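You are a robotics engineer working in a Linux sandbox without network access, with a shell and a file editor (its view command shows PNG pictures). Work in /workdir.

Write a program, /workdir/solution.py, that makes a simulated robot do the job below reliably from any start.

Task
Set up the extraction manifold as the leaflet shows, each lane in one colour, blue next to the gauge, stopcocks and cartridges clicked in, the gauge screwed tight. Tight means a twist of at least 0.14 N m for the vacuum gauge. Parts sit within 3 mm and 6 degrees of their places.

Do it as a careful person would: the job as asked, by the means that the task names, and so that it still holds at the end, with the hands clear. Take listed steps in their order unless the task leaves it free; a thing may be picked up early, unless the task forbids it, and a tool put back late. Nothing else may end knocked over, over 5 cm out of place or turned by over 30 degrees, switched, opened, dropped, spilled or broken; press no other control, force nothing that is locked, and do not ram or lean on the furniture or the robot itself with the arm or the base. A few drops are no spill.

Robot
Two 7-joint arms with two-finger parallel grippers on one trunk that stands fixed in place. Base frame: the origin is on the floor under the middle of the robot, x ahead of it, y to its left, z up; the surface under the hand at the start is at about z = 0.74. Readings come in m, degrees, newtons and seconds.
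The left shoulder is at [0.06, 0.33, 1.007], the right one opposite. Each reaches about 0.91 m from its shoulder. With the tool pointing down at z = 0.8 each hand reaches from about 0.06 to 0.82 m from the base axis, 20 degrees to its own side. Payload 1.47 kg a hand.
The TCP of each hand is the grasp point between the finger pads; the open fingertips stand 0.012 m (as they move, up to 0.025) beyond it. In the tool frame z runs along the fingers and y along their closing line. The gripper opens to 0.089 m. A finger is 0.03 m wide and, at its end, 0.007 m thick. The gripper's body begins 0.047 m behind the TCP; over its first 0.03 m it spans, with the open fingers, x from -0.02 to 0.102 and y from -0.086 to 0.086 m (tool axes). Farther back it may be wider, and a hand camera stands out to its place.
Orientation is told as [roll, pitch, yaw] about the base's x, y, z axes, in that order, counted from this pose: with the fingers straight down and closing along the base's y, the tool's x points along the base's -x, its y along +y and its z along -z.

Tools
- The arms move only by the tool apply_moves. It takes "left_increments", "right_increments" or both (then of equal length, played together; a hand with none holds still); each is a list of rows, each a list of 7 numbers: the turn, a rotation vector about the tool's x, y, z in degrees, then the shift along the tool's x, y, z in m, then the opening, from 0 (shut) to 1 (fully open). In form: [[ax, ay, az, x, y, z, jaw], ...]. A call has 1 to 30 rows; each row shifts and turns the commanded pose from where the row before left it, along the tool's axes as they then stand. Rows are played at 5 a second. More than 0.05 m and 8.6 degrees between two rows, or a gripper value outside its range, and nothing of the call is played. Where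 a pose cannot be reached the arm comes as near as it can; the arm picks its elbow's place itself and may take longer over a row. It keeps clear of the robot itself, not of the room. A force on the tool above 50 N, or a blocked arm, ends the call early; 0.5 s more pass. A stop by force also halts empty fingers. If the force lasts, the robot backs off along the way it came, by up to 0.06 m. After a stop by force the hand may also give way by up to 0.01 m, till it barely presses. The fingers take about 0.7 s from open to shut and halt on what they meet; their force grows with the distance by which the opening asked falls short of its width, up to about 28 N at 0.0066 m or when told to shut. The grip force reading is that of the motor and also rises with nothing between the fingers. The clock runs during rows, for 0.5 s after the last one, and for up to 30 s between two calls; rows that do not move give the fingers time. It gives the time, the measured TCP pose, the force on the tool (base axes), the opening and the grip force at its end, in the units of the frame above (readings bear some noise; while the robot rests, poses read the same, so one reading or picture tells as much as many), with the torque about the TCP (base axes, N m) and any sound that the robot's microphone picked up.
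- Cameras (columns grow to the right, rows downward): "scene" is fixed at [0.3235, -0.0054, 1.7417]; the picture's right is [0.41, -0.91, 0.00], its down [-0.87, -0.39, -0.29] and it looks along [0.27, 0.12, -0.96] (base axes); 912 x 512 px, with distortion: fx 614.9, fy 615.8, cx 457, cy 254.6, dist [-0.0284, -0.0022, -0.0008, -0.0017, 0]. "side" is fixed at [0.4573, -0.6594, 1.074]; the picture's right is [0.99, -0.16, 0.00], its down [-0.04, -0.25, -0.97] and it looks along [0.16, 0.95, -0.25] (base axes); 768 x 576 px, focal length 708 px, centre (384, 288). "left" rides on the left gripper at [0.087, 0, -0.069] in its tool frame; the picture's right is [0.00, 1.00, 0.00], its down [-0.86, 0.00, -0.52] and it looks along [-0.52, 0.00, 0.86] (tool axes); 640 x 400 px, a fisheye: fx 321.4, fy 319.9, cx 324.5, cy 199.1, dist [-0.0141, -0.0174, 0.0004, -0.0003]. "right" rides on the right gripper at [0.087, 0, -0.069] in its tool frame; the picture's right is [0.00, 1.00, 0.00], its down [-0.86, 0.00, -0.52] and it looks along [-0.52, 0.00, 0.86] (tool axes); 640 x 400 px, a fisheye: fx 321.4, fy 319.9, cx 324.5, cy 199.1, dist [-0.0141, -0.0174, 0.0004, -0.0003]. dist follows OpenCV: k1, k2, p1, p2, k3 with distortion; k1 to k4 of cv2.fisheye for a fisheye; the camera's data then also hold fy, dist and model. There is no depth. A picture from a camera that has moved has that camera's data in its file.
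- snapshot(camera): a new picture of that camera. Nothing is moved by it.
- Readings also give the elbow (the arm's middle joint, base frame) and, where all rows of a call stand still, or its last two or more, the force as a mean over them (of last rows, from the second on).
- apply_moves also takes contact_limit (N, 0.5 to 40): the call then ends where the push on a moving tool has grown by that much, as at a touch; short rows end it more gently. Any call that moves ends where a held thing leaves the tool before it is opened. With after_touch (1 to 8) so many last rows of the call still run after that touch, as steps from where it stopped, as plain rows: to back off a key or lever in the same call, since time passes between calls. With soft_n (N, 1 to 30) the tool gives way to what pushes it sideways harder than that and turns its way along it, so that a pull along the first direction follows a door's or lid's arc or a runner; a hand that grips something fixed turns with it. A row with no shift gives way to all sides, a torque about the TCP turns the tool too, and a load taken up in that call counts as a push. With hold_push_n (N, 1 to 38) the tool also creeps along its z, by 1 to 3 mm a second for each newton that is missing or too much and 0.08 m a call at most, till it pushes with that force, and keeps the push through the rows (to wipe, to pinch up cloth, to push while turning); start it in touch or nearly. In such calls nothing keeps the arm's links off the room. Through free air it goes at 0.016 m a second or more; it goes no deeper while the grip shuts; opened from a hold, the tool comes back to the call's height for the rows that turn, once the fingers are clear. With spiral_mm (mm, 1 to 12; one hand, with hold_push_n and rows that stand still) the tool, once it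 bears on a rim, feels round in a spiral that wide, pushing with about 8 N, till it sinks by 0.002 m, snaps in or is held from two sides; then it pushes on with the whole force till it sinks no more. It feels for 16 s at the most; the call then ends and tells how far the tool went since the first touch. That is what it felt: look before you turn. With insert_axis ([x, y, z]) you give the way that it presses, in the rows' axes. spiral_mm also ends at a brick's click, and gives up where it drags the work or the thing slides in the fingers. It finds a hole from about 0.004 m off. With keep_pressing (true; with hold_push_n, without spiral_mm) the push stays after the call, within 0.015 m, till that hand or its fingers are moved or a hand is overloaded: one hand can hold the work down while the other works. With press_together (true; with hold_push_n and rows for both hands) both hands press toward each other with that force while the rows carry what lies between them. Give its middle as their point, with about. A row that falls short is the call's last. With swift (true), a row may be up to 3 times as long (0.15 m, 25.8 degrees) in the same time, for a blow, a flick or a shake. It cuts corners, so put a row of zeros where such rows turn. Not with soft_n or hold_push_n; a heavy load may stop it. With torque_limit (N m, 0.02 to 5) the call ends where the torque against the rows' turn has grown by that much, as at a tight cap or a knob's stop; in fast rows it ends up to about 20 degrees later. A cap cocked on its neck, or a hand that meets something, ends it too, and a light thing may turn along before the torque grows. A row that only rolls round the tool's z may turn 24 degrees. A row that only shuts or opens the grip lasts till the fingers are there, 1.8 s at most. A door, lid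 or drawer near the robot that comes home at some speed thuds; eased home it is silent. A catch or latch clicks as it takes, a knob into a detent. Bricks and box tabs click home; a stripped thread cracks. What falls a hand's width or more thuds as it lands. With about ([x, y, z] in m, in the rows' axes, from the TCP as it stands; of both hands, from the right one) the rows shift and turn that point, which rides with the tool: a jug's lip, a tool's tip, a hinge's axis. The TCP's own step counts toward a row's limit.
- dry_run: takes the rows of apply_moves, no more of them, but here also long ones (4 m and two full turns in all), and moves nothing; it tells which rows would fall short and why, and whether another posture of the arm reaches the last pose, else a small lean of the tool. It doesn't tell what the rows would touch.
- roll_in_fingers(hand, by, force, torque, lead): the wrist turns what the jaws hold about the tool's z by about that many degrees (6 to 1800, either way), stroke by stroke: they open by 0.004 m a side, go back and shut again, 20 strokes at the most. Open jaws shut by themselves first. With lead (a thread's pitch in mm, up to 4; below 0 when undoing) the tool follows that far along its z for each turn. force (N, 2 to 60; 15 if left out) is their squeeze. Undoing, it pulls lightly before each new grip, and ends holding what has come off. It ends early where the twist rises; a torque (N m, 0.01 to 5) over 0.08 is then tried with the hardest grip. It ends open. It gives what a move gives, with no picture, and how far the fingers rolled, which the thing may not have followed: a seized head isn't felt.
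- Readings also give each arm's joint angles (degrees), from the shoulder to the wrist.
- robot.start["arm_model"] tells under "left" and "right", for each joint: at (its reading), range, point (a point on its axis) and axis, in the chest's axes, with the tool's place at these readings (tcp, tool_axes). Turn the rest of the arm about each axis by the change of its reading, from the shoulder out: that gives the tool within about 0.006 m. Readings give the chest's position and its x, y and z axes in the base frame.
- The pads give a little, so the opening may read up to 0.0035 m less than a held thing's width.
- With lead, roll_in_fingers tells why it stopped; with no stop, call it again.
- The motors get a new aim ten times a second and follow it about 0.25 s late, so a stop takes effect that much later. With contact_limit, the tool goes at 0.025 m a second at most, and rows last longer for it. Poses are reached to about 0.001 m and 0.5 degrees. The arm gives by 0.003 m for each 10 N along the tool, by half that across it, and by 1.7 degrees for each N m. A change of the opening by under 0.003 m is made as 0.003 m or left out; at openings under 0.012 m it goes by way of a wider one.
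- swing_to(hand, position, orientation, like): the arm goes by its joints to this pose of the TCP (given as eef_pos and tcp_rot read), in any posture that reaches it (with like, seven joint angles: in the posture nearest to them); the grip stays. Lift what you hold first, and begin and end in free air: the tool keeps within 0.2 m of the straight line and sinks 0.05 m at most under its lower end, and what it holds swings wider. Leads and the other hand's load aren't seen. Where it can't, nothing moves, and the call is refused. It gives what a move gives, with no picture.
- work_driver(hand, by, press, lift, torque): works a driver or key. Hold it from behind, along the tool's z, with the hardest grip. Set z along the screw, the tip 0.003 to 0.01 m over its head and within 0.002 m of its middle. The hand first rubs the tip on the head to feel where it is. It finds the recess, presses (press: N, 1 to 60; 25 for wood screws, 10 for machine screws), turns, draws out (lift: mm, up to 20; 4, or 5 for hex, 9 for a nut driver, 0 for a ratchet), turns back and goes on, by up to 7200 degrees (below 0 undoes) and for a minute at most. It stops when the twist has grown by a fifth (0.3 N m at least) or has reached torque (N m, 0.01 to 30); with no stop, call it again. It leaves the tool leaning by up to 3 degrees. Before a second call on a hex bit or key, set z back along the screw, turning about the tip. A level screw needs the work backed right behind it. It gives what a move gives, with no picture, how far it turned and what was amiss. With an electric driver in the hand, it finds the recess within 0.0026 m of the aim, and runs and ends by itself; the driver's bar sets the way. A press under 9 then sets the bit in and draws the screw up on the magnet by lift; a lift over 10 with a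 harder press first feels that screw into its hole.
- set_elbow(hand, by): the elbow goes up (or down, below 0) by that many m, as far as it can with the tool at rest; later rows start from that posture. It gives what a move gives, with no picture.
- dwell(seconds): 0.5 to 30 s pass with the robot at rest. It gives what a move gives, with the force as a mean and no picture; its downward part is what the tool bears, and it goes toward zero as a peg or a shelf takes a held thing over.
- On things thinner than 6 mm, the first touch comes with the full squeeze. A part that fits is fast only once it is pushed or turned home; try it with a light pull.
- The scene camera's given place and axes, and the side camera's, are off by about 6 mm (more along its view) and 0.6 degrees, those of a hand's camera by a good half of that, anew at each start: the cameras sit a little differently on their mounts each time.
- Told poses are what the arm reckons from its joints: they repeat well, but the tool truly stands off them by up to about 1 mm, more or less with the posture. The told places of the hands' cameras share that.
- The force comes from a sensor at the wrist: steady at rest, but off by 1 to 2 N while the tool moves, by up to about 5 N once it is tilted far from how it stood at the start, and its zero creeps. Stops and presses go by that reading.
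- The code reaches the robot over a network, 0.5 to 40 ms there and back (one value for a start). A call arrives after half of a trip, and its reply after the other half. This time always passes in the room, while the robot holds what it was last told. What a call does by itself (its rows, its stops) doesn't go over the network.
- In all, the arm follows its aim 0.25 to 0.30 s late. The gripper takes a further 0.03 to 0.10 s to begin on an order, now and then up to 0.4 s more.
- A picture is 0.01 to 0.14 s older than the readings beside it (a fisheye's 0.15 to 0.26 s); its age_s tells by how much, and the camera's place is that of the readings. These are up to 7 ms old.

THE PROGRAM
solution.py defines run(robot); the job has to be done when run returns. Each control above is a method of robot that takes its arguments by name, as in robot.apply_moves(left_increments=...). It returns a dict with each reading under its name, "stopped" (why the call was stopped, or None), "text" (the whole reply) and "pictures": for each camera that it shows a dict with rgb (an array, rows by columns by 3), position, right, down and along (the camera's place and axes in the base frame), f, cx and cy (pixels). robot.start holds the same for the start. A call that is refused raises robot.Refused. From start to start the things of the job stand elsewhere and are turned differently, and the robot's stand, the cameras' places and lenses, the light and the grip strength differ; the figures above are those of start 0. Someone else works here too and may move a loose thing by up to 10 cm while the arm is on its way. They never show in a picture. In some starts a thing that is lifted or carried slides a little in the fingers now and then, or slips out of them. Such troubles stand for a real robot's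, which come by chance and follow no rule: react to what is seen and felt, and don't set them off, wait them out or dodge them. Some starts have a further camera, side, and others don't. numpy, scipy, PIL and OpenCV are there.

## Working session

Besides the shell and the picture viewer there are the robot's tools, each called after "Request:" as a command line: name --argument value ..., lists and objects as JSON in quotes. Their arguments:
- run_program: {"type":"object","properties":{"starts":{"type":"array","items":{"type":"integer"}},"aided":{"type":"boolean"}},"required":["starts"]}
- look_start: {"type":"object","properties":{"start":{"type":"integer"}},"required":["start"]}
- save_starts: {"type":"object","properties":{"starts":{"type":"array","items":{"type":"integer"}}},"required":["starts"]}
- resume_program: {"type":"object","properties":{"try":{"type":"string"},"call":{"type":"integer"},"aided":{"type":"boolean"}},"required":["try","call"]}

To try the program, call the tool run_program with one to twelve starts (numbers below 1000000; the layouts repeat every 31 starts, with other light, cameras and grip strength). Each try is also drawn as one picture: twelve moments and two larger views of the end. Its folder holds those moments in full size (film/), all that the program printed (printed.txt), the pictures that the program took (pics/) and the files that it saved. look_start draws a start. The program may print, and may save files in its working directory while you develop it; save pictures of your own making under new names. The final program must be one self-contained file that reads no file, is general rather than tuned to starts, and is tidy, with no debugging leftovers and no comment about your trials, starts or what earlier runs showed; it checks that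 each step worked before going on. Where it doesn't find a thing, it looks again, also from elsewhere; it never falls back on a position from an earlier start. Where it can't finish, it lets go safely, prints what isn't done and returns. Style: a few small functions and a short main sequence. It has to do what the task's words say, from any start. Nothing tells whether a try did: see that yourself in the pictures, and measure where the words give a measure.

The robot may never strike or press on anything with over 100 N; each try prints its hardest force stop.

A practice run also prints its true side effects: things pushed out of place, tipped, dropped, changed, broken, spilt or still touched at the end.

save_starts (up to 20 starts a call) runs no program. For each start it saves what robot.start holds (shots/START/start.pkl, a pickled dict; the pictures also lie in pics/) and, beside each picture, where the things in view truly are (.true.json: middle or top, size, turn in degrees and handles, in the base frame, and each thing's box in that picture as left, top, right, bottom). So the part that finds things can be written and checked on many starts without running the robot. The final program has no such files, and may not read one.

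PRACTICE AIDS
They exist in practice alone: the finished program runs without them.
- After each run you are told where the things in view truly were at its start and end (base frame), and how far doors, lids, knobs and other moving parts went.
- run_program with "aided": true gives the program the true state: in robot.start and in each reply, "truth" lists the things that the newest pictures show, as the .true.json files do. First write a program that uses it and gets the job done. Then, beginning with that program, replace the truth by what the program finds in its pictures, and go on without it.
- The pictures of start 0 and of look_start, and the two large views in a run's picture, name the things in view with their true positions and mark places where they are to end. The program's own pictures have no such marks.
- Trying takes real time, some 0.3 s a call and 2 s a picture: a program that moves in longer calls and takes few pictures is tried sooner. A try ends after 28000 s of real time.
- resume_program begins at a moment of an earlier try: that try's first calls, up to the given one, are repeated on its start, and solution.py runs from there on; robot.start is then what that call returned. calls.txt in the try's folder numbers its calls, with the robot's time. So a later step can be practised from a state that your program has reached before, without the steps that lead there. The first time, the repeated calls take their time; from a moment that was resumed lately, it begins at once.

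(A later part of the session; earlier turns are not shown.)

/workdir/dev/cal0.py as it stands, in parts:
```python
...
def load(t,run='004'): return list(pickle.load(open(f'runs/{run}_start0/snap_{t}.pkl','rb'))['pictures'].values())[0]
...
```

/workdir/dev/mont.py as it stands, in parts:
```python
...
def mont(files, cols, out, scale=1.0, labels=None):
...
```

```bash
cd /workdir && ls -la . dev runs && cat dev/base1.py && cat dev/e6.py && cat dev/geo.py dev/mont.py dev/show.py dev/tab.py
```

```text
.:
total 40
drwxr-xr-x  8 agent agent 4096 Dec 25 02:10 .
drwxr-xr-x 22 root  root  4096 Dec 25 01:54 ..
drwxr-xr-x  2 agent agent 4096 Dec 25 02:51 dev
drwxr-xr-x  2 agent agent 4096 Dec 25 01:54 pics
drwxr-xr-x 13 agent agent 4096 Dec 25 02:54 runs
drwxr-xr-x 33 agent agent 4096 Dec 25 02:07 shots
-rw-r--r--  1 agent agent 6494 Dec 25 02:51 solution.py
drwxr-xr-x  3 agent agent 4096 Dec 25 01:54 start0
drwxr-xr-x  2 agent agent 4096 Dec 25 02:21 view

dev:
total 96
drwxr-xr-x 2 agent agent 4096 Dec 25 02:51 .
drwxr-xr-x 8 agent agent 4096 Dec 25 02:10 ..
-rw-r--r-- 1 agent agent 1886 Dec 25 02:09 base0.py
-rw-r--r-- 1 agent agent 5397 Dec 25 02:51 base1.py
-rw-r--r-- 1 agent agent 2122 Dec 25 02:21 cal0.py
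-rw-r--r-- 1 agent agent  176 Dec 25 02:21 cal_left0.npy
-rw-r--r-- 1 agent agent  176 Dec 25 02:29 cal_right0.npy
-rw-r--r-- 1 agent agent 1285 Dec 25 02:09 e1.py
-rw-r--r-- 1 agent agent 2127 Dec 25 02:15 e2.py
-rw-r--r-- 1 agent agent 1732 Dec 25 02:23 e3.py
-rw-r--r-- 1 agent agent 2321 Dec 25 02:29 e4.py
-rw-r--r-- 1 agent agent 1197 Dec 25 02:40 e5.py
-rw-r--r-- 1 agent agent 1097 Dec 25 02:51 e6.py
-rw-r--r-- 1 agent agent  959 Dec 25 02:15 geo.py
-rw-r--r-- 1 agent agent 1112 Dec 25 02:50 k1.py
-rw-r--r-- 1 agent agent 1400 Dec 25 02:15 kin.py
-rw-r--r-- 1 agent agent 2130 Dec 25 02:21 m1.py
-rw-r--r-- 1 agent agent 1592 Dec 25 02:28 m2.py
-rw-r--r-- 1 agent agent  640 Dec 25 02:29 m3.py
-rw-r--r-- 1 agent agent  621 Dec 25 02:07 mont.py
-rw-r--r-- 1 agent agent  526 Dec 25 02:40 show.py
-rw-r--r-- 1 agent agent  748 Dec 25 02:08 tab.py
-rw-r--r-- 1 agent agent 1270 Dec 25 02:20 v1.py

runs:
total 52
drwxr-xr-x 13 agent agent 4096 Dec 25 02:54 .
drwxr-xr-x  8 agent agent 4096 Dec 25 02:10 ..
drwxr-xr-x  4 agent agent 4096 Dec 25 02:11 003_start0
drwxr-xr-x  4 agent agent 4096 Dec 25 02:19 004_start0
drwxr-xr-x  4 agent agent 4096 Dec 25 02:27 005_start0
drwxr-xr-x  4 agent agent 4096 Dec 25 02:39 006_start0
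drwxr-xr-x  4 agent agent 4096 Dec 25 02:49 007_start0
drwxr-xr-x  4 agent agent 4096 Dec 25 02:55 008_start1
drwxr-xr-x  4 agent agent 4096 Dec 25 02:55 008_start13
drwxr-xr-x  4 agent agent 4096 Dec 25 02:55 008_start23
drwxr-xr-x  4 agent agent 4096 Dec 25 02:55 008_start27
drwxr-xr-x  4 agent agent 4096 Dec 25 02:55 008_start5
drwxr-xr-x  4 agent agent 4096 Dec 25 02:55 008_start9
import numpy as np, cv2, pickle, time
from scipy.spatial.transform import Rotation as Rot
R0 = np.diag([-1.0, 1.0, -1.0]); UP=np.array([0,0,1.0])
def rpy(r, p, y): return Rot.from_euler('xyz', [r, p, y], degrees=True).as_matrix() @ R0
def unit(v): v=np.asarray(v,float); return v/np.linalg.norm(v)
def heading(a): return np.array([np.cos(np.radians(a)),np.sin(np.radians(a)),0])
def turn(w): return Rot.from_rotvec(w,degrees=True).as_matrix()
def wrap(a): return (a+180)%360-180
def tool(yaw,pitch=0): return rpy(0,0,yaw)@turn([0,pitch,0])
def tip(w): return np.interp(w,[0,.013,.027,.044,.067,.089],[.0247,.0254,.0256,.024,.020,.0128])
class Arm:
    def __init__(s, robot, name):
        s.robot, s.name = robot, name; s.last = robot.start
        if name+'_eef_pos' not in s.last: s.last=robot.dwell(seconds=0.5)
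        s.gap = s.get('grip_width'); s.aim=(s.p,s.R); s.sign=-1 if name=='right' else 1
    def get(s,k): return s.last[s.name+'_'+k]
    @property
    def p(s): return np.array(s.get('eef_pos'))
    @property
    def R(s): return rpy(*s.get('tcp_rot'))
    def say(s,tag):
        print(tag,s.name[0],'p',s.get('eef_pos'),'r',s.get('tcp_rot'),'F',s.get('ft_force'),'T',s.get('torque'),'w',s.get('grip_width'),'t',s.last['clock'],[l for l in s.last['text'].split('\n') if not l.startswith(('left','right','chest','clock'))])
    def play(s, rows, **kw):
        for i in range(0,len(rows),30):
            p,R=s.aim
            chunk=[[float(x) for x in r]+[float(min(1,s.gap/0.089))] for r in rows[i:i+30]]
            s.last = s.robot.apply_moves(**{s.name+'_increments': chunk}, **kw)
            for r in chunk: p=p+R@r[3:6]; R=R@turn(r[:3])
            s.aim=(p,R)
            if s.last['stopped'] or 'hold_push_n' in kw: s.aim=(s.p,s.R)
            if s.last['stopped']: return False
        return True
    def line(s,p0,Ra,p,R,step,extra=0):
        rel=Ra.T@R; z=rel[:,2]; ax=np.cross([0,0,1],z); n=np.linalg.norm(ax)
        sw=ax/n*np.degrees(np.arctan2(n,z[2])) if n>1e-9 else np.zeros(3)
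        tw=Rot.from_matrix(turn(-sw)@rel).as_rotvec(degrees=True)[2]
        if extra:
            q7=s.get('joint angles')[6]-s.sign*tw
            if abs(q7)>180: tw-=np.sign(tw)*360
        N=max(1,int(np.ceil(max(np.linalg.norm(p-p0)/step,np.hypot(tw,np.linalg.norm(sw))/8))))
        rows=[]; Rc=Ra
        for i in range(1,N+1):
            Rn=Ra@turn(sw*i/N)@turn([0,0,tw*i/N])
            rows.append([*Rot.from_matrix(Rc.T@Rn).as_rotvec(degrees=True),*(Rc.T@(p-p0)/N)]); Rc=Rn
        return rows
    def move(s,p,R=None,step=0.04,still=1,**kw):
        p=np.asarray(p,float); R=s.aim[1] if R is None else R
        ok=s.play(s.line(*s.aim,p,R,step,1)+[[0]*6]*still,**kw)
        if ok and np.linalg.norm(s.p-p)>0.003: print('SHORT',s.name,(s.p-p).round(4),s.get('joint angles'))
        return ok
    def shift(s,d,**kw): return s.move(s.aim[0]+d,**kw)
    def over(s,p,R,z):
        s.move([*s.aim[0][:2],max(z,s.aim[0][2])],still=0); s.move([p[0],p[1],max(z,p[2])],R,still=0); s.move(p)
    def grip(s,gap):
        s.gap=gap; s.play([[0]*6]*3); return s.get('grip_width')
    def snap(s, tag, cam=None):
        r = s.robot.snapshot(camera=cam or s.name); r['p']=s.p; r['R']=s.R; r['w']=s.get('grip_width')
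        pickle.dump(r, open(f'snap_{tag}.pkl','wb'))
        return r
def truth(robot,*names):
    r=robot.snapshot(camera='scene'); T={t['name']:t for t in r['truth']}
    for n in names:
        t=T.get(n); print('TRUE',n,t and (t['centre'],t['yaw'],t['tilt']))
    return T
def rotm(a,t):
    K=np.array([[0,-a[2],a[1]],[a[2],0,-a[0]],[-a[1],a[0],0]]); return np.eye(3)+np.sin(t)*K+(1-np.cos(t))*K@K
def fk(name,q):
    s=-1 if name=='left' else 1; y=-0.33*s
    pts=np.array([[.06,y,1.007],[.06,y,1.007],[.06,y,1.3],[.1125,y,1.3],[.035,y,1.6426],[.035,y,1.6426],[-.041,y,1.7396]])
    ax=np.array([[0,0,s],[0,1,0]]*3+[[0,0,s]],float); R=np.eye(3); t=np.zeros(3); P=[];A=[]
    for i in range(7):
        p=R@pts[i]+t; a=R@ax[i]; P.append(p);A.append(a); Q=rotm(a,q[i]); R=Q@R; t=Q@(t-p)+p
    return R@[-.041,y,1.8893]+t,R@np.diag([-1.,-1,1]),np.array(P),np.array(A)
def ik(name,p,R):
    s=-1 if name=='left' else 1; m=[0,1,3,4,5,6]; az=np.arctan2(p[1]+0.33*s,p[0]-0.06)
    q=np.radians([s*np.degrees(az),25,0,100,0,55-np.degrees(np.arcsin(np.clip(R[:,2]@heading(np.degrees(az)),-1,1)))*1.2,0])
    Q=fk(name,q)[1]; q[6]=s*np.arctan2(Q[:,1]@R[:,0]-Q[:,0]@R[:,1],Q[:,0]@R[:,0]+Q[:,1]@R[:,1])
    for _ in range(100):
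        x,Q,P,A=fk(name,q); e=np.r_[p-x,0.3*Rot.from_matrix(R@Q.T).as_rotvec()]
        if np.linalg.norm(e)<2e-4: return wrap(np.degrees(q))
        J=np.vstack([np.cross(A,x-P).T,0.3*A.T])[:,m]
        dq=J.T@np.linalg.solve(J@J.T+1e-4*np.eye(6),e); q[m]+=dq*min(1,0.3/np.abs(dq).max())
def swing(s,p,R,tag=None):
    p=np.array(p,float); q=ik(s.name,p,R)
    if q is None or abs(q[6])>174: print('noik',tag); return False
    t=s.last['clock']
    try: s.last=s.robot.swing_to(hand=s.name,position=p.tolist(),orientation=Rot.from_matrix(R@R0).as_euler('xyz',degrees=True).tolist(),like=q.tolist())
    except s.robot.Refused as e: print('refused',tag,e); return False
    s.aim=(p,R); e0=s.p-p; t1=s.last['clock']
    if tag: s.play([[0]*6]); s.snap(tag)
    print(tag,s.name[0],'clock %.1f'%t1,(e0*1000).round(1),((s.p-p)*1000).round(1),'dq',(s.get('joint angles')-q).round(0),s.last['stopped'] or '')
    return True
Arm.swing=swing
def run(robot):
    t0=time.time()
    L, R = Arm(robot,'left'), Arm(robot,'right')
    L.swing([0.33,0.66,1.0],tool(180)); R.swing([0.33,-0.66,1.0],tool(180))
    T={t['name']:t for t in L.snap('scene','scene')['truth']}
    c=np.array([*T['tube rack']['centre'][:2],0]); az=np.degrees(np.arctan2(c[1]-0.33,c[0]-0.06))
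    for k,(y,z) in enumerate(((az+180-120,0.90),(az+180,0.90),(az+180+120,0.90))): L.swing(c+UP*z,tool(y),'rack%d'%k)
    c=np.array([*T['manifold tank']['centre'][:2],0]); az=np.degrees(np.arctan2(c[1]-0.33,c[0]-0.06))
    L.swing(c-0.03*heading(az)+UP*0.93,tool(az+15,-8),'tank0'); L.swing(c-0.10*heading(az)+UP*0.95,tool(az+180,15),'tank1')
    c=np.array([*T['manifold lid']['centre'][:2],0]); L.swing(c-0.08*heading(0)+UP*0.93,tool(180,10),'lid')
    L.swing([0.33,0.66,1.0],tool(180))
    c=np.array([*T['vacuum gauge']['centre'][:2],0])
    R.swing(c+[0.02,0,1.0],tool(180,25),'tray0'); R.swing(c+[0.08,0.06,0.91],tool(180,20),'tray1'); R.swing(c+[0.10,-0.10,0.90],tool(180,20),'tray2'); R.swing(c+[0.16,-0.02,0.92],tool(0,-10),'tray3')
    print('real',time.time()-t0)
import numpy as np, cv2, pickle
from scipy.spatial.transform import Rotation as Rot
def project(pic, P):
    P=np.asarray(P,float); R=np.array([pic['right'],pic['down'],pic['along']],float)
    c=(P-np.array(pic['position']))@R.T
    x,y,z=c[...,0],c[...,1],c[...,2]; d=pic.get('dist',np.zeros(5)); fy=pic.get('fy',pic['f'])
    if pic.get('model')=='fisheye':
        r=np.hypot(x,y)+1e-12; t=np.arctan2(r,z); t2=t*t; s=t*(1+t2*(d[0]+t2*(d[1]+t2*(d[2]+t2*d[3]))))/r
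        u,v=x*s,y*s
    else:
        x,y=x/z,y/z; r2=x*x+y*y; k=1+r2*(d[0]+r2*(d[1]+r2*d[4]))
        u=x*k+2*d[2]*x*y+d[3]*(r2+2*x*x); v=y*k+d[2]*(r2+2*y*y)+2*d[3]*x*y
    return np.stack([pic['f']*u+pic['cx'],fy*v+pic['cy']],-1)
def topview(pic,x0,x1,y0,y1,z,res):
    X,Y=np.meshgrid(np.arange(x1,x0,-res),np.arange(y1,y0,-res),indexing='ij')
    uv=project(pic,np.stack([X,Y,np.full_like(X,z)],-1)).astype(np.float32)
    return cv2.remap(pic['rgb'],uv[...,0],uv[...,1],cv2.INTER_CUBIC)
import cv2, numpy as np, sys
def mont(files, cols, out, scale=1.0, labels=None):
    ims=[cv2.imread(f) if isinstance(f,str) else f for f in files]
    ims=[cv2.resize(i,None,fx=scale,fy=scale,interpolation=cv2.INTER_CUBIC if scale>1 else cv2.INTER_AREA) for i in ims]
    h=max(i.shape[0] for i in ims); w=max(i.shape[1] for i in ims)
    rows=(len(ims)+cols-1)//cols
    M=np.zeros((rows*h,cols*w,3),np.uint8)
    for k,i in enumerate(ims):
        r,c=divmod(k,cols); M[r*h:r*h+i.shape[0],c*w:c*w+i.shape[1]]=i
        if labels: cv2.putText(M,str(labels[k]),(c*w+4,r*h+18),0,0.6,(0,255,255),2)
    cv2.imwrite(out,M)
import sys,pickle,glob; sys.path.insert(0,'dev')
from mont import *
def show(run,tags,cols=3,scale=0.9):
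    d=glob.glob(f'runs/{run}_*')[0]; ims=[]
    for t in tags:
        im=list(pickle.load(open(f'{d}/snap_{t}.pkl','rb'))['pictures'].values())[0]['rgb'][...,::-1]
        if im.shape[0]>400: im=im[100:500,60:700]
        ims.append(im.copy())
    mont(ims,cols,'view/a.png',scale,tags)
if __name__=='__main__': show(sys.argv[1],sys.argv[2].split(','),*(int(a) if i==0 else float(a) for i,a in enumerate(sys.argv[3:])))
import json,glob,pickle
def truth(s):
    T={}
    for f in glob.glob(f'/workdir/shots/{s}/pics/*.true.json'):
        for t in json.load(open(f))['things']: T[t['name']]=t
    return T
if __name__=='__main__':
  for s in range(31):
    T=truth(s)
    d=pickle.load(open(f'shots/{s}/start.pkl','rb'))
    def f(n):
        t=T.get(n)
        return '%.3f %.3f %.3f y%4d'%(*t['centre'],t['yaw']) if t else 'none'
    print(s,'tank',f('manifold tank'),'| rack',f('tube rack'),'| lid',f('manifold lid'),'| gauge',f('vacuum gauge'), len(T), 'side' in d['pictures'], d['chest position'])
    print('     ', '; '.join('%s %s %.3f %.3f %.3f y%d t%d'%(n.split()[0][0],n.split()[1][:4],*t['centre'],t['yaw'],t['tilt']) for n,t in T.items() if t['tilt']>3))
```

View /workdir/start0/pics/000_scene.png

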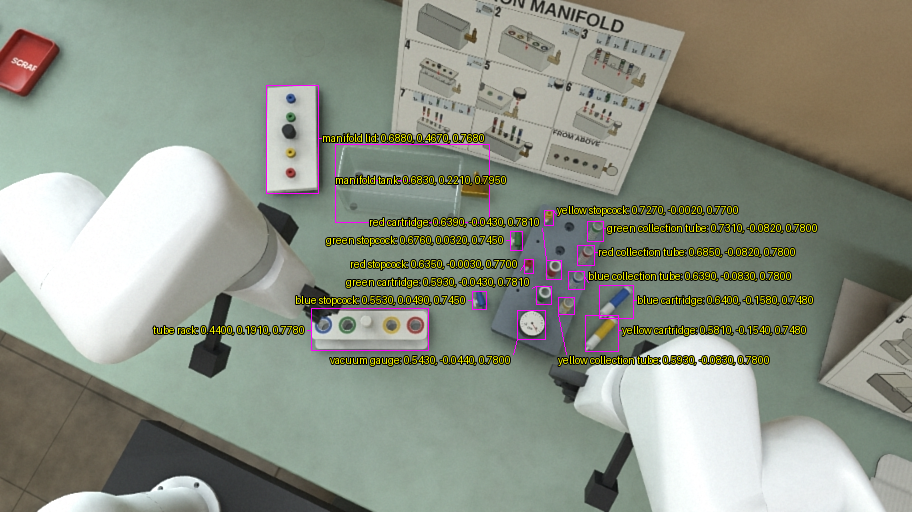

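```bash
cd /workdir && cat > dev/show.py <<'EOF'
import sys,pickle,glob; sys.path.insert(0,'dev')
from mont import *
def show(run,tags,cols=3,scale=0.9):
    d=(glob.glob(f'runs/{run}')+glob.glob(f'runs/{run}_*'))[0]; ims=[]
    for t in tags:
        im=list(pickle.load(open(f'{d}/snap_{t}.pkl','rb'))['pictures'].values())[0]['rgb'][...,::-1]
        if im.shape[0]>400: im=im[60:460,100:740]
        ims.append(im.copy())
    mont(ims,cols,'view/a.png',scale,tags)
if __name__=='__main__': show(sys.argv[1],sys.argv[2].split(','),*(int(a) if i==0 else float(a) for i,a in enumerate(sys.argv[3:])))
EOF
python3 dev/show.py 008_start9 scene,rack1,tank0,tank1,lid,tray0,tray1,tray2,tray3 3 1.0; python3 dev/tab.py
```

```text
0 tank 0.683 0.221 0.795 y -73 | rack 0.440 0.191 0.778 y 114 | lid 0.688 0.467 0.768 y  28 | gauge 0.543 -0.044 0.780 y -90 16 True [-0.0001, 0.0001, 1.0069]
      y cart 0.581 -0.154 0.748 y67 t89; g stop 0.676 0.032 0.745 y114 t90; b stop 0.553 0.049 0.745 y129 t90; b cart 0.640 -0.158 0.748 y-104 t88
1 tank 0.703 0.178 0.795 y -75 | rack 0.468 0.127 0.778 y  15 | lid 0.481 0.324 0.768 y-179 | gauge 0.562 -0.038 0.780 y -88 16 True [0.0002, -0.0001, 1.007]
      g cart 0.560 -0.139 0.748 y143 t88; b stop 0.593 0.033 0.746 y-122 t90; b cart 0.718 -0.128 0.748 y-2 t88
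2 tank 0.653 0.203 0.795 y -81 | rack 0.415 0.213 0.778 y  41 | lid 0.628 0.454 0.768 y  -2 | gauge 0.546 -0.045 0.780 y -90 16 True [0.0, 0.0002, 1.0069]
      y stop 0.725 0.031 0.745 y129 t90; y cart 0.607 -0.164 0.748 y-158 t88; g stop 0.677 0.029 0.745 y81 t90; b stop 0.597 0.045 0.745 y-141 t90
3 tank 0.739 0.178 0.795 y-108 | rack 0.498 0.168 0.778 y -41 | lid 0.841 0.392 0.768 y   0 | gauge 0.565 -0.134 0.780 y -87 16 True [-0.0, -0.0001, 1.0071]
      y stop 0.767 -0.049 0.745 y51 t90; g stop 0.706 -0.054 0.745 y107 t90; b stop 0.630 0.004 0.745 y-50 t90; b cart 0.791 -0.099 0.748 y77 t88
4 tank 0.663 0.127 0.795 y -90 | rack 0.431 0.113 0.778 y 145 | lid 0.585 0.416 0.768 y -31 | gauge 0.546 -0.095 0.780 y -90 16 True [-0.0001, 0.0, 1.0069]
      r stop 0.645 -0.169 0.746 y-39 t90; y stop 0.748 -0.016 0.745 y-102 t90; y cart 0.690 -0.184 0.748 y-110 t88; g cart 0.487 -0.201 0.748 y-82 t88; b stop 0.598 -0.009 0.745 y-98 t90
5 tank 0.702 0.178 0.795 y -74 | rack 0.504 0.232 0.778 y 131 | lid 0.516 0.417 0.768 y   8 | gauge 0.535 -0.043 0.780 y -87 16 True [-0.0, -0.0001, 1.007]
      g cart 0.584 -0.141 0.748 y-153 t88; b cart 0.806 -0.078 0.748 y-23 t88
6 tank 0.663 0.127 0.795 y -90 | rack 0.496 0.175 0.778 y 166 | lid 0.606 0.329 0.768 y   8 | gauge 0.546 -0.095 0.780 y -90 16 True [-0.0001, 0.0, 1.007]
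      r cart 0.554 -0.203 0.748 y-45 t88; y stop 0.714 -0.017 0.745 y-175 t90; b stop 0.576 -0.006 0.746 y63 t90; b cart 0.773 -0.075 0.748 y-98 t88
7 tank 0.543 0.121 0.795 y  14 | rack 0.422 -0.028 0.778 y   4 | lid 0.634 0.295 0.768 y   6 | gauge 0.546 -0.145 0.780 y -90 16 True [-0.0, -0.0001, 1.007]
      r stop 0.657 -0.066 0.745 y10 t90; y stop 0.769 -0.091 0.746 y167 t90; y cart 0.611 -0.246 0.748 y-34 t88; g stop 0.760 -0.062 0.745 y-128 t90; b stop 0.592 -0.051 0.745 y-59 t90; b cart 0.737 -0.246 0.748 y38 t88
8 tank 0.719 0.148 0.795 y 108 | rack 0.555 0.212 0.778 y -74 | lid 0.705 0.414 0.768 y-173 | gauge 0.546 -0.078 0.780 y -94 16 True [-0.0001, 0.0001, 1.007]
      y stop 0.784 -0.088 0.745 y139 t90; y cart 0.818 -0.140 0.748 y-132 t88; g cart 0.588 -0.234 0.748 y74 t88
9 tank 0.723 0.246 0.795 y -97 | rack 0.477 0.224 0.778 y-148 | lid 0.548 0.456 0.768 y-100 | gauge 0.546 0.005 0.780 y -90 16 True [-0.0, -0.0001, 1.0069]
      r stop 0.695 -0.124 0.751 y-112 t125; r cart 0.665 -0.126 0.748 y-120 t89; y stop 0.775 0.062 0.745 y27 t90; g cart 0.575 -0.103 0.748 y106 t88; b cart 0.872 -0.101 0.748 y152 t88
10 tank 0.713 0.027 0.795 y -90 | rack 0.496 0.001 0.778 y-113 | lid 0.669 0.307 0.768 y  65 | gauge 0.596 -0.195 0.780 y -90 16 True [0.0001, 0.0001, 1.0071]
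      y stop 0.825 -0.128 0.745 y10 t90; y cart 0.636 -0.309 0.748 y90 t89; g stop 0.720 -0.121 0.745 y97 t90; b stop 0.631 -0.101 0.745 y124 t90; b cart 0.779 -0.279 0.748 y-172 t88
11 tank 0.668 0.129 0.795 y-113 | rack 0.492 0.124 0.778 y  99 | lid 0.558 0.392 0.768 y  96 | gauge 0.546 -0.095 0.780 y -90 16 True [-0.0001, -0.0, 1.0069]
      r cart 0.607 -0.215 0.748 y129 t88; y stop 0.730 -0.028 0.749 y101 t90; b cart 0.793 -0.140 0.748 y81 t88
12 tank 0.463 0.111 0.795 y  99 | rack 0.635 0.106 0.778 y  87 | lid 0.684 0.274 0.768 y-176 | gauge 0.596 -0.185 0.780 y -89 16 True [0.0, -0.0, 1.007]
      r stop 0.717 -0.252 0.745 y-87 t90; r cart 0.668 -0.272 0.748 y107 t89; g cart 0.684 -0.352 0.748 y-67 t88; b cart 0.764 -0.335 0.748 y-107 t89
13 tank 0.663 0.177 0.795 y -90 | rack 0.479 0.170 0.778 y-163 | lid 0.568 0.426 0.768 y  53 | gauge 0.546 -0.045 0.780 y -90 16 True [0.0001, -0.0, 1.007]
      r cart 0.567 -0.157 0.748 y-25 t88; y stop 0.729 0.028 0.745 y-73 t90; y cart 0.705 -0.163 0.748 y-160 t88; b stop 0.627 0.023 0.748 y89 t90; b cart 0.774 -0.115 0.748 y153 t89
14 tank 0.702 0.141 0.795 y-109 | rack 0.479 0.218 0.778 y 151 | lid 0.644 0.397 0.768 y  94 | gauge 0.494 -0.087 0.780 y -91 16 True [-0.0, 0.0001, 1.0069]
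      g cart 0.569 -0.229 0.748 y167 t88; b cart 0.792 -0.213 0.748 y37 t88
15 tank 0.702 0.082 0.795 y -88 | rack 0.550 0.126 0.778 y  54 | lid 0.580 0.327 0.768 y  30 | gauge 0.546 -0.145 0.780 y -90 16 True [-0.0002, -0.0001, 1.0069]
      r stop 0.633 -0.071 0.745 y-139 t90; r cart 0.557 -0.227 0.748 y-2 t88; y stop 0.738 -0.067 0.745 y89 t90; g stop 0.673 -0.063 0.745 y-1 t90; b cart 0.805 -0.202 0.748 y-19 t88
16 tank 0.705 0.087 0.795 y-110 | rack 0.464 0.113 0.778 y 163 | lid 0.576 0.299 0.768 y  -7 | gauge 0.568 -0.130 0.780 y -94 16 True [0.0, -0.0002, 1.0069]
      y stop 0.804 -0.115 0.745 y-170 t90; y cart 0.717 -0.248 0.748 y-55 t88
17 tank 0.630 0.149 0.795 y 102 | rack 0.416 0.143 0.778 y-104 | lid 0.602 0.393 0.768 y 176 | gauge 0.562 -0.133 0.780 y -97 16 True [-0.0, 0.0001, 1.0069]
      r stop 0.642 -0.068 0.745 y-173 t90; y stop 0.781 -0.009 0.745 y-143 t90; g stop 0.717 -0.004 0.745 y15 t90
18 tank 0.698 0.166 0.795 y -97 | rack 0.450 0.158 0.778 y  42 | lid 0.592 0.412 0.768 y -40 | gauge 0.518 -0.078 0.780 y -88 16 True [0.0001, -0.0001, 1.0071]
      r stop 0.590 -0.220 0.745 y-109 t90; y stop 0.730 0.004 0.745 y-23 t90; y cart 0.728 -0.201 0.748 y152 t88; g cart 0.531 -0.218 0.748 y-17 t88; b stop 0.554 0.013 0.745 y-49 t90; b cart 0.738 -0.051 0.748 y96 t88
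19 tank 0.713 0.206 0.795 y-102 | rack 0.482 0.233 0.778 y  87 | lid 0.696 0.460 0.768 y -50 | gauge 0.510 -0.074 0.780 y -88 16 True [-0.0002, -0.0001, 1.0071]
      r stop 0.611 -0.143 0.745 y53 t90; y stop 0.793 0.031 0.745 y113 t90; y cart 0.665 -0.157 0.748 y-36 t88; b cart 0.822 -0.041 0.748 y55 t88
20 tank 0.414 0.076 0.795 y  72 | rack 0.736 0.253 0.778 y  70 | lid 0.519 0.356 0.768 y  91 | gauge 0.550 -0.013 0.780 y -83 16 True [0.0001, -0.0002, 1.007]
      r cart 0.739 -0.234 0.748 y-152 t88; y cart 0.739 -0.107 0.748 y-173 t88; g cart 0.534 -0.127 0.748 y-136 t88; b cart 0.665 -0.166 0.748 y179 t88
21 tank 0.671 0.173 0.795 y -95 | rack 0.467 0.066 0.778 y 140 | lid 0.721 0.397 0.768 y -22 | gauge 0.546 -0.095 0.780 y -90 16 True [-0.0, -0.0, 1.0068]
      r stop 0.638 -0.022 0.745 y86 t90; y stop 0.751 0.008 0.745 y-16 t90; g stop 0.693 -0.023 0.745 y-89 t90; g cart 0.679 -0.207 0.748 y-160 t88; b stop 0.605 -0.022 0.745 y87 t90
22 tank 0.703 0.136 0.795 y  89 | rack 0.547 0.143 0.778 y  64 | lid 0.724 0.370 0.768 y -22 | gauge 0.539 -0.088 0.780 y -89 16 True [-0.0, 0.0, 1.007]
      y stop 0.782 -0.063 0.745 y-65 t90; y cart 0.712 -0.218 0.748 y157 t88; g cart 0.540 -0.181 0.748 y-165 t88
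23 tank 0.705 0.155 0.795 y  88 | rack 0.484 0.101 0.778 y-119 | lid 0.514 0.340 0.768 y  50 | gauge 0.507 -0.100 0.780 y-110 16 True [0.0001, -0.0001, 1.0071]
      r stop 0.647 -0.067 0.748 y-121 t90; y stop 0.727 -0.136 0.750 y-11 t90; g stop 0.679 -0.081 0.745 y-126 t90; b stop 0.617 0.003 0.745 y-177 t90; b cart 0.834 -0.146 0.748 y-81 t88
24 tank 0.665 0.160 0.795 y  90 | rack 0.471 0.148 0.778 y 152 | lid 0.556 0.376 0.768 y  86 | gauge 0.546 -0.095 0.780 y -90 16 True [-0.0001, -0.0001, 1.0071]
      r stop 0.684 -0.028 0.750 y62 t90; y stop 0.780 -0.084 0.745 y162 t90; b stop 0.605 0.006 0.745 y11 t90; b cart 0.763 -0.237 0.748 y85 t88
25 tank 0.670 0.113 0.795 y -66 | rack 0.428 0.143 0.778 y -52 | lid 0.671 0.381 0.768 y  57 | gauge 0.546 -0.095 0.780 y -90 16 True [-0.0001, 0.0, 1.007]
      r stop 0.617 -0.196 0.745 y72 t90; r cart 0.558 -0.220 0.748 y59 t88; b cart 0.881 -0.137 0.748 y-114 t88
26 tank 0.670 0.243 0.795 y -78 | rack 0.321 -0.089 0.778 y -67 | lid 0.506 0.180 0.768 y  70 | gauge 0.546 -0.195 0.780 y -90 16 True [0.0001, 0.0001, 1.007]
      r cart 0.652 -0.301 0.748 y69 t88; y stop 0.780 -0.173 0.745 y-45 t90; y cart 0.696 -0.291 0.748 y29 t88; g stop 0.676 -0.119 0.745 y86 t90; g cart 0.578 -0.344 0.748 y30 t88; b cart 0.804 -0.266 0.748 y47 t88
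27 tank 0.720 0.185 0.795 y -92 | rack 0.453 0.083 0.778 y  23 | lid 0.581 0.356 0.768 y  75 | gauge 0.589 -0.103 0.780 y -84 16 True [0.0001, 0.0001, 1.0069]
      y stop 0.826 0.078 0.745 y-90 t90; b stop 0.640 0.079 0.745 y2 t90
28 tank 0.478 -0.064 0.795 y  -1 | rack 0.607 0.054 0.778 y   3 | lid 0.559 0.273 0.768 y -38 | gauge 0.546 -0.195 0.780 y -90 16 True [-0.0, -0.0, 1.0069]
      r cart 0.657 -0.308 0.748 y-168 t88; y stop 0.710 -0.114 0.745 y88 t90; g cart 0.535 -0.295 0.748 y154 t88; b cart 0.887 -0.256 0.748 y-156 t88
29 tank 0.698 0.026 0.795 y 104 | rack 0.513 0.064 0.778 y-105 | lid 0.543 0.283 0.768 y-149 | gauge 0.546 -0.195 0.780 y -90 16 True [0.0001, 0.0001, 1.007]
      y cart 0.662 -0.269 0.748 y-173 t88; g cart 0.530 -0.319 0.748 y-52 t88; b cart 0.680 -0.332 0.748 y-178 t88
30 tank 0.712 0.183 0.795 y-103 | rack 0.530 0.210 0.778 y 151 | lid 0.514 0.419 0.768 y 179 | gauge 0.485 -0.080 0.780 y -77 16 True [-0.0001, -0.0001, 1.007]
      y stop 0.782 0.003 0.745 y32 t90; g stop 0.601 0.022 0.745 y84 t90; g cart 0.707 -0.196 0.748 y2 t88; b cart 0.812 -0.188 0.748 y45 t88
```

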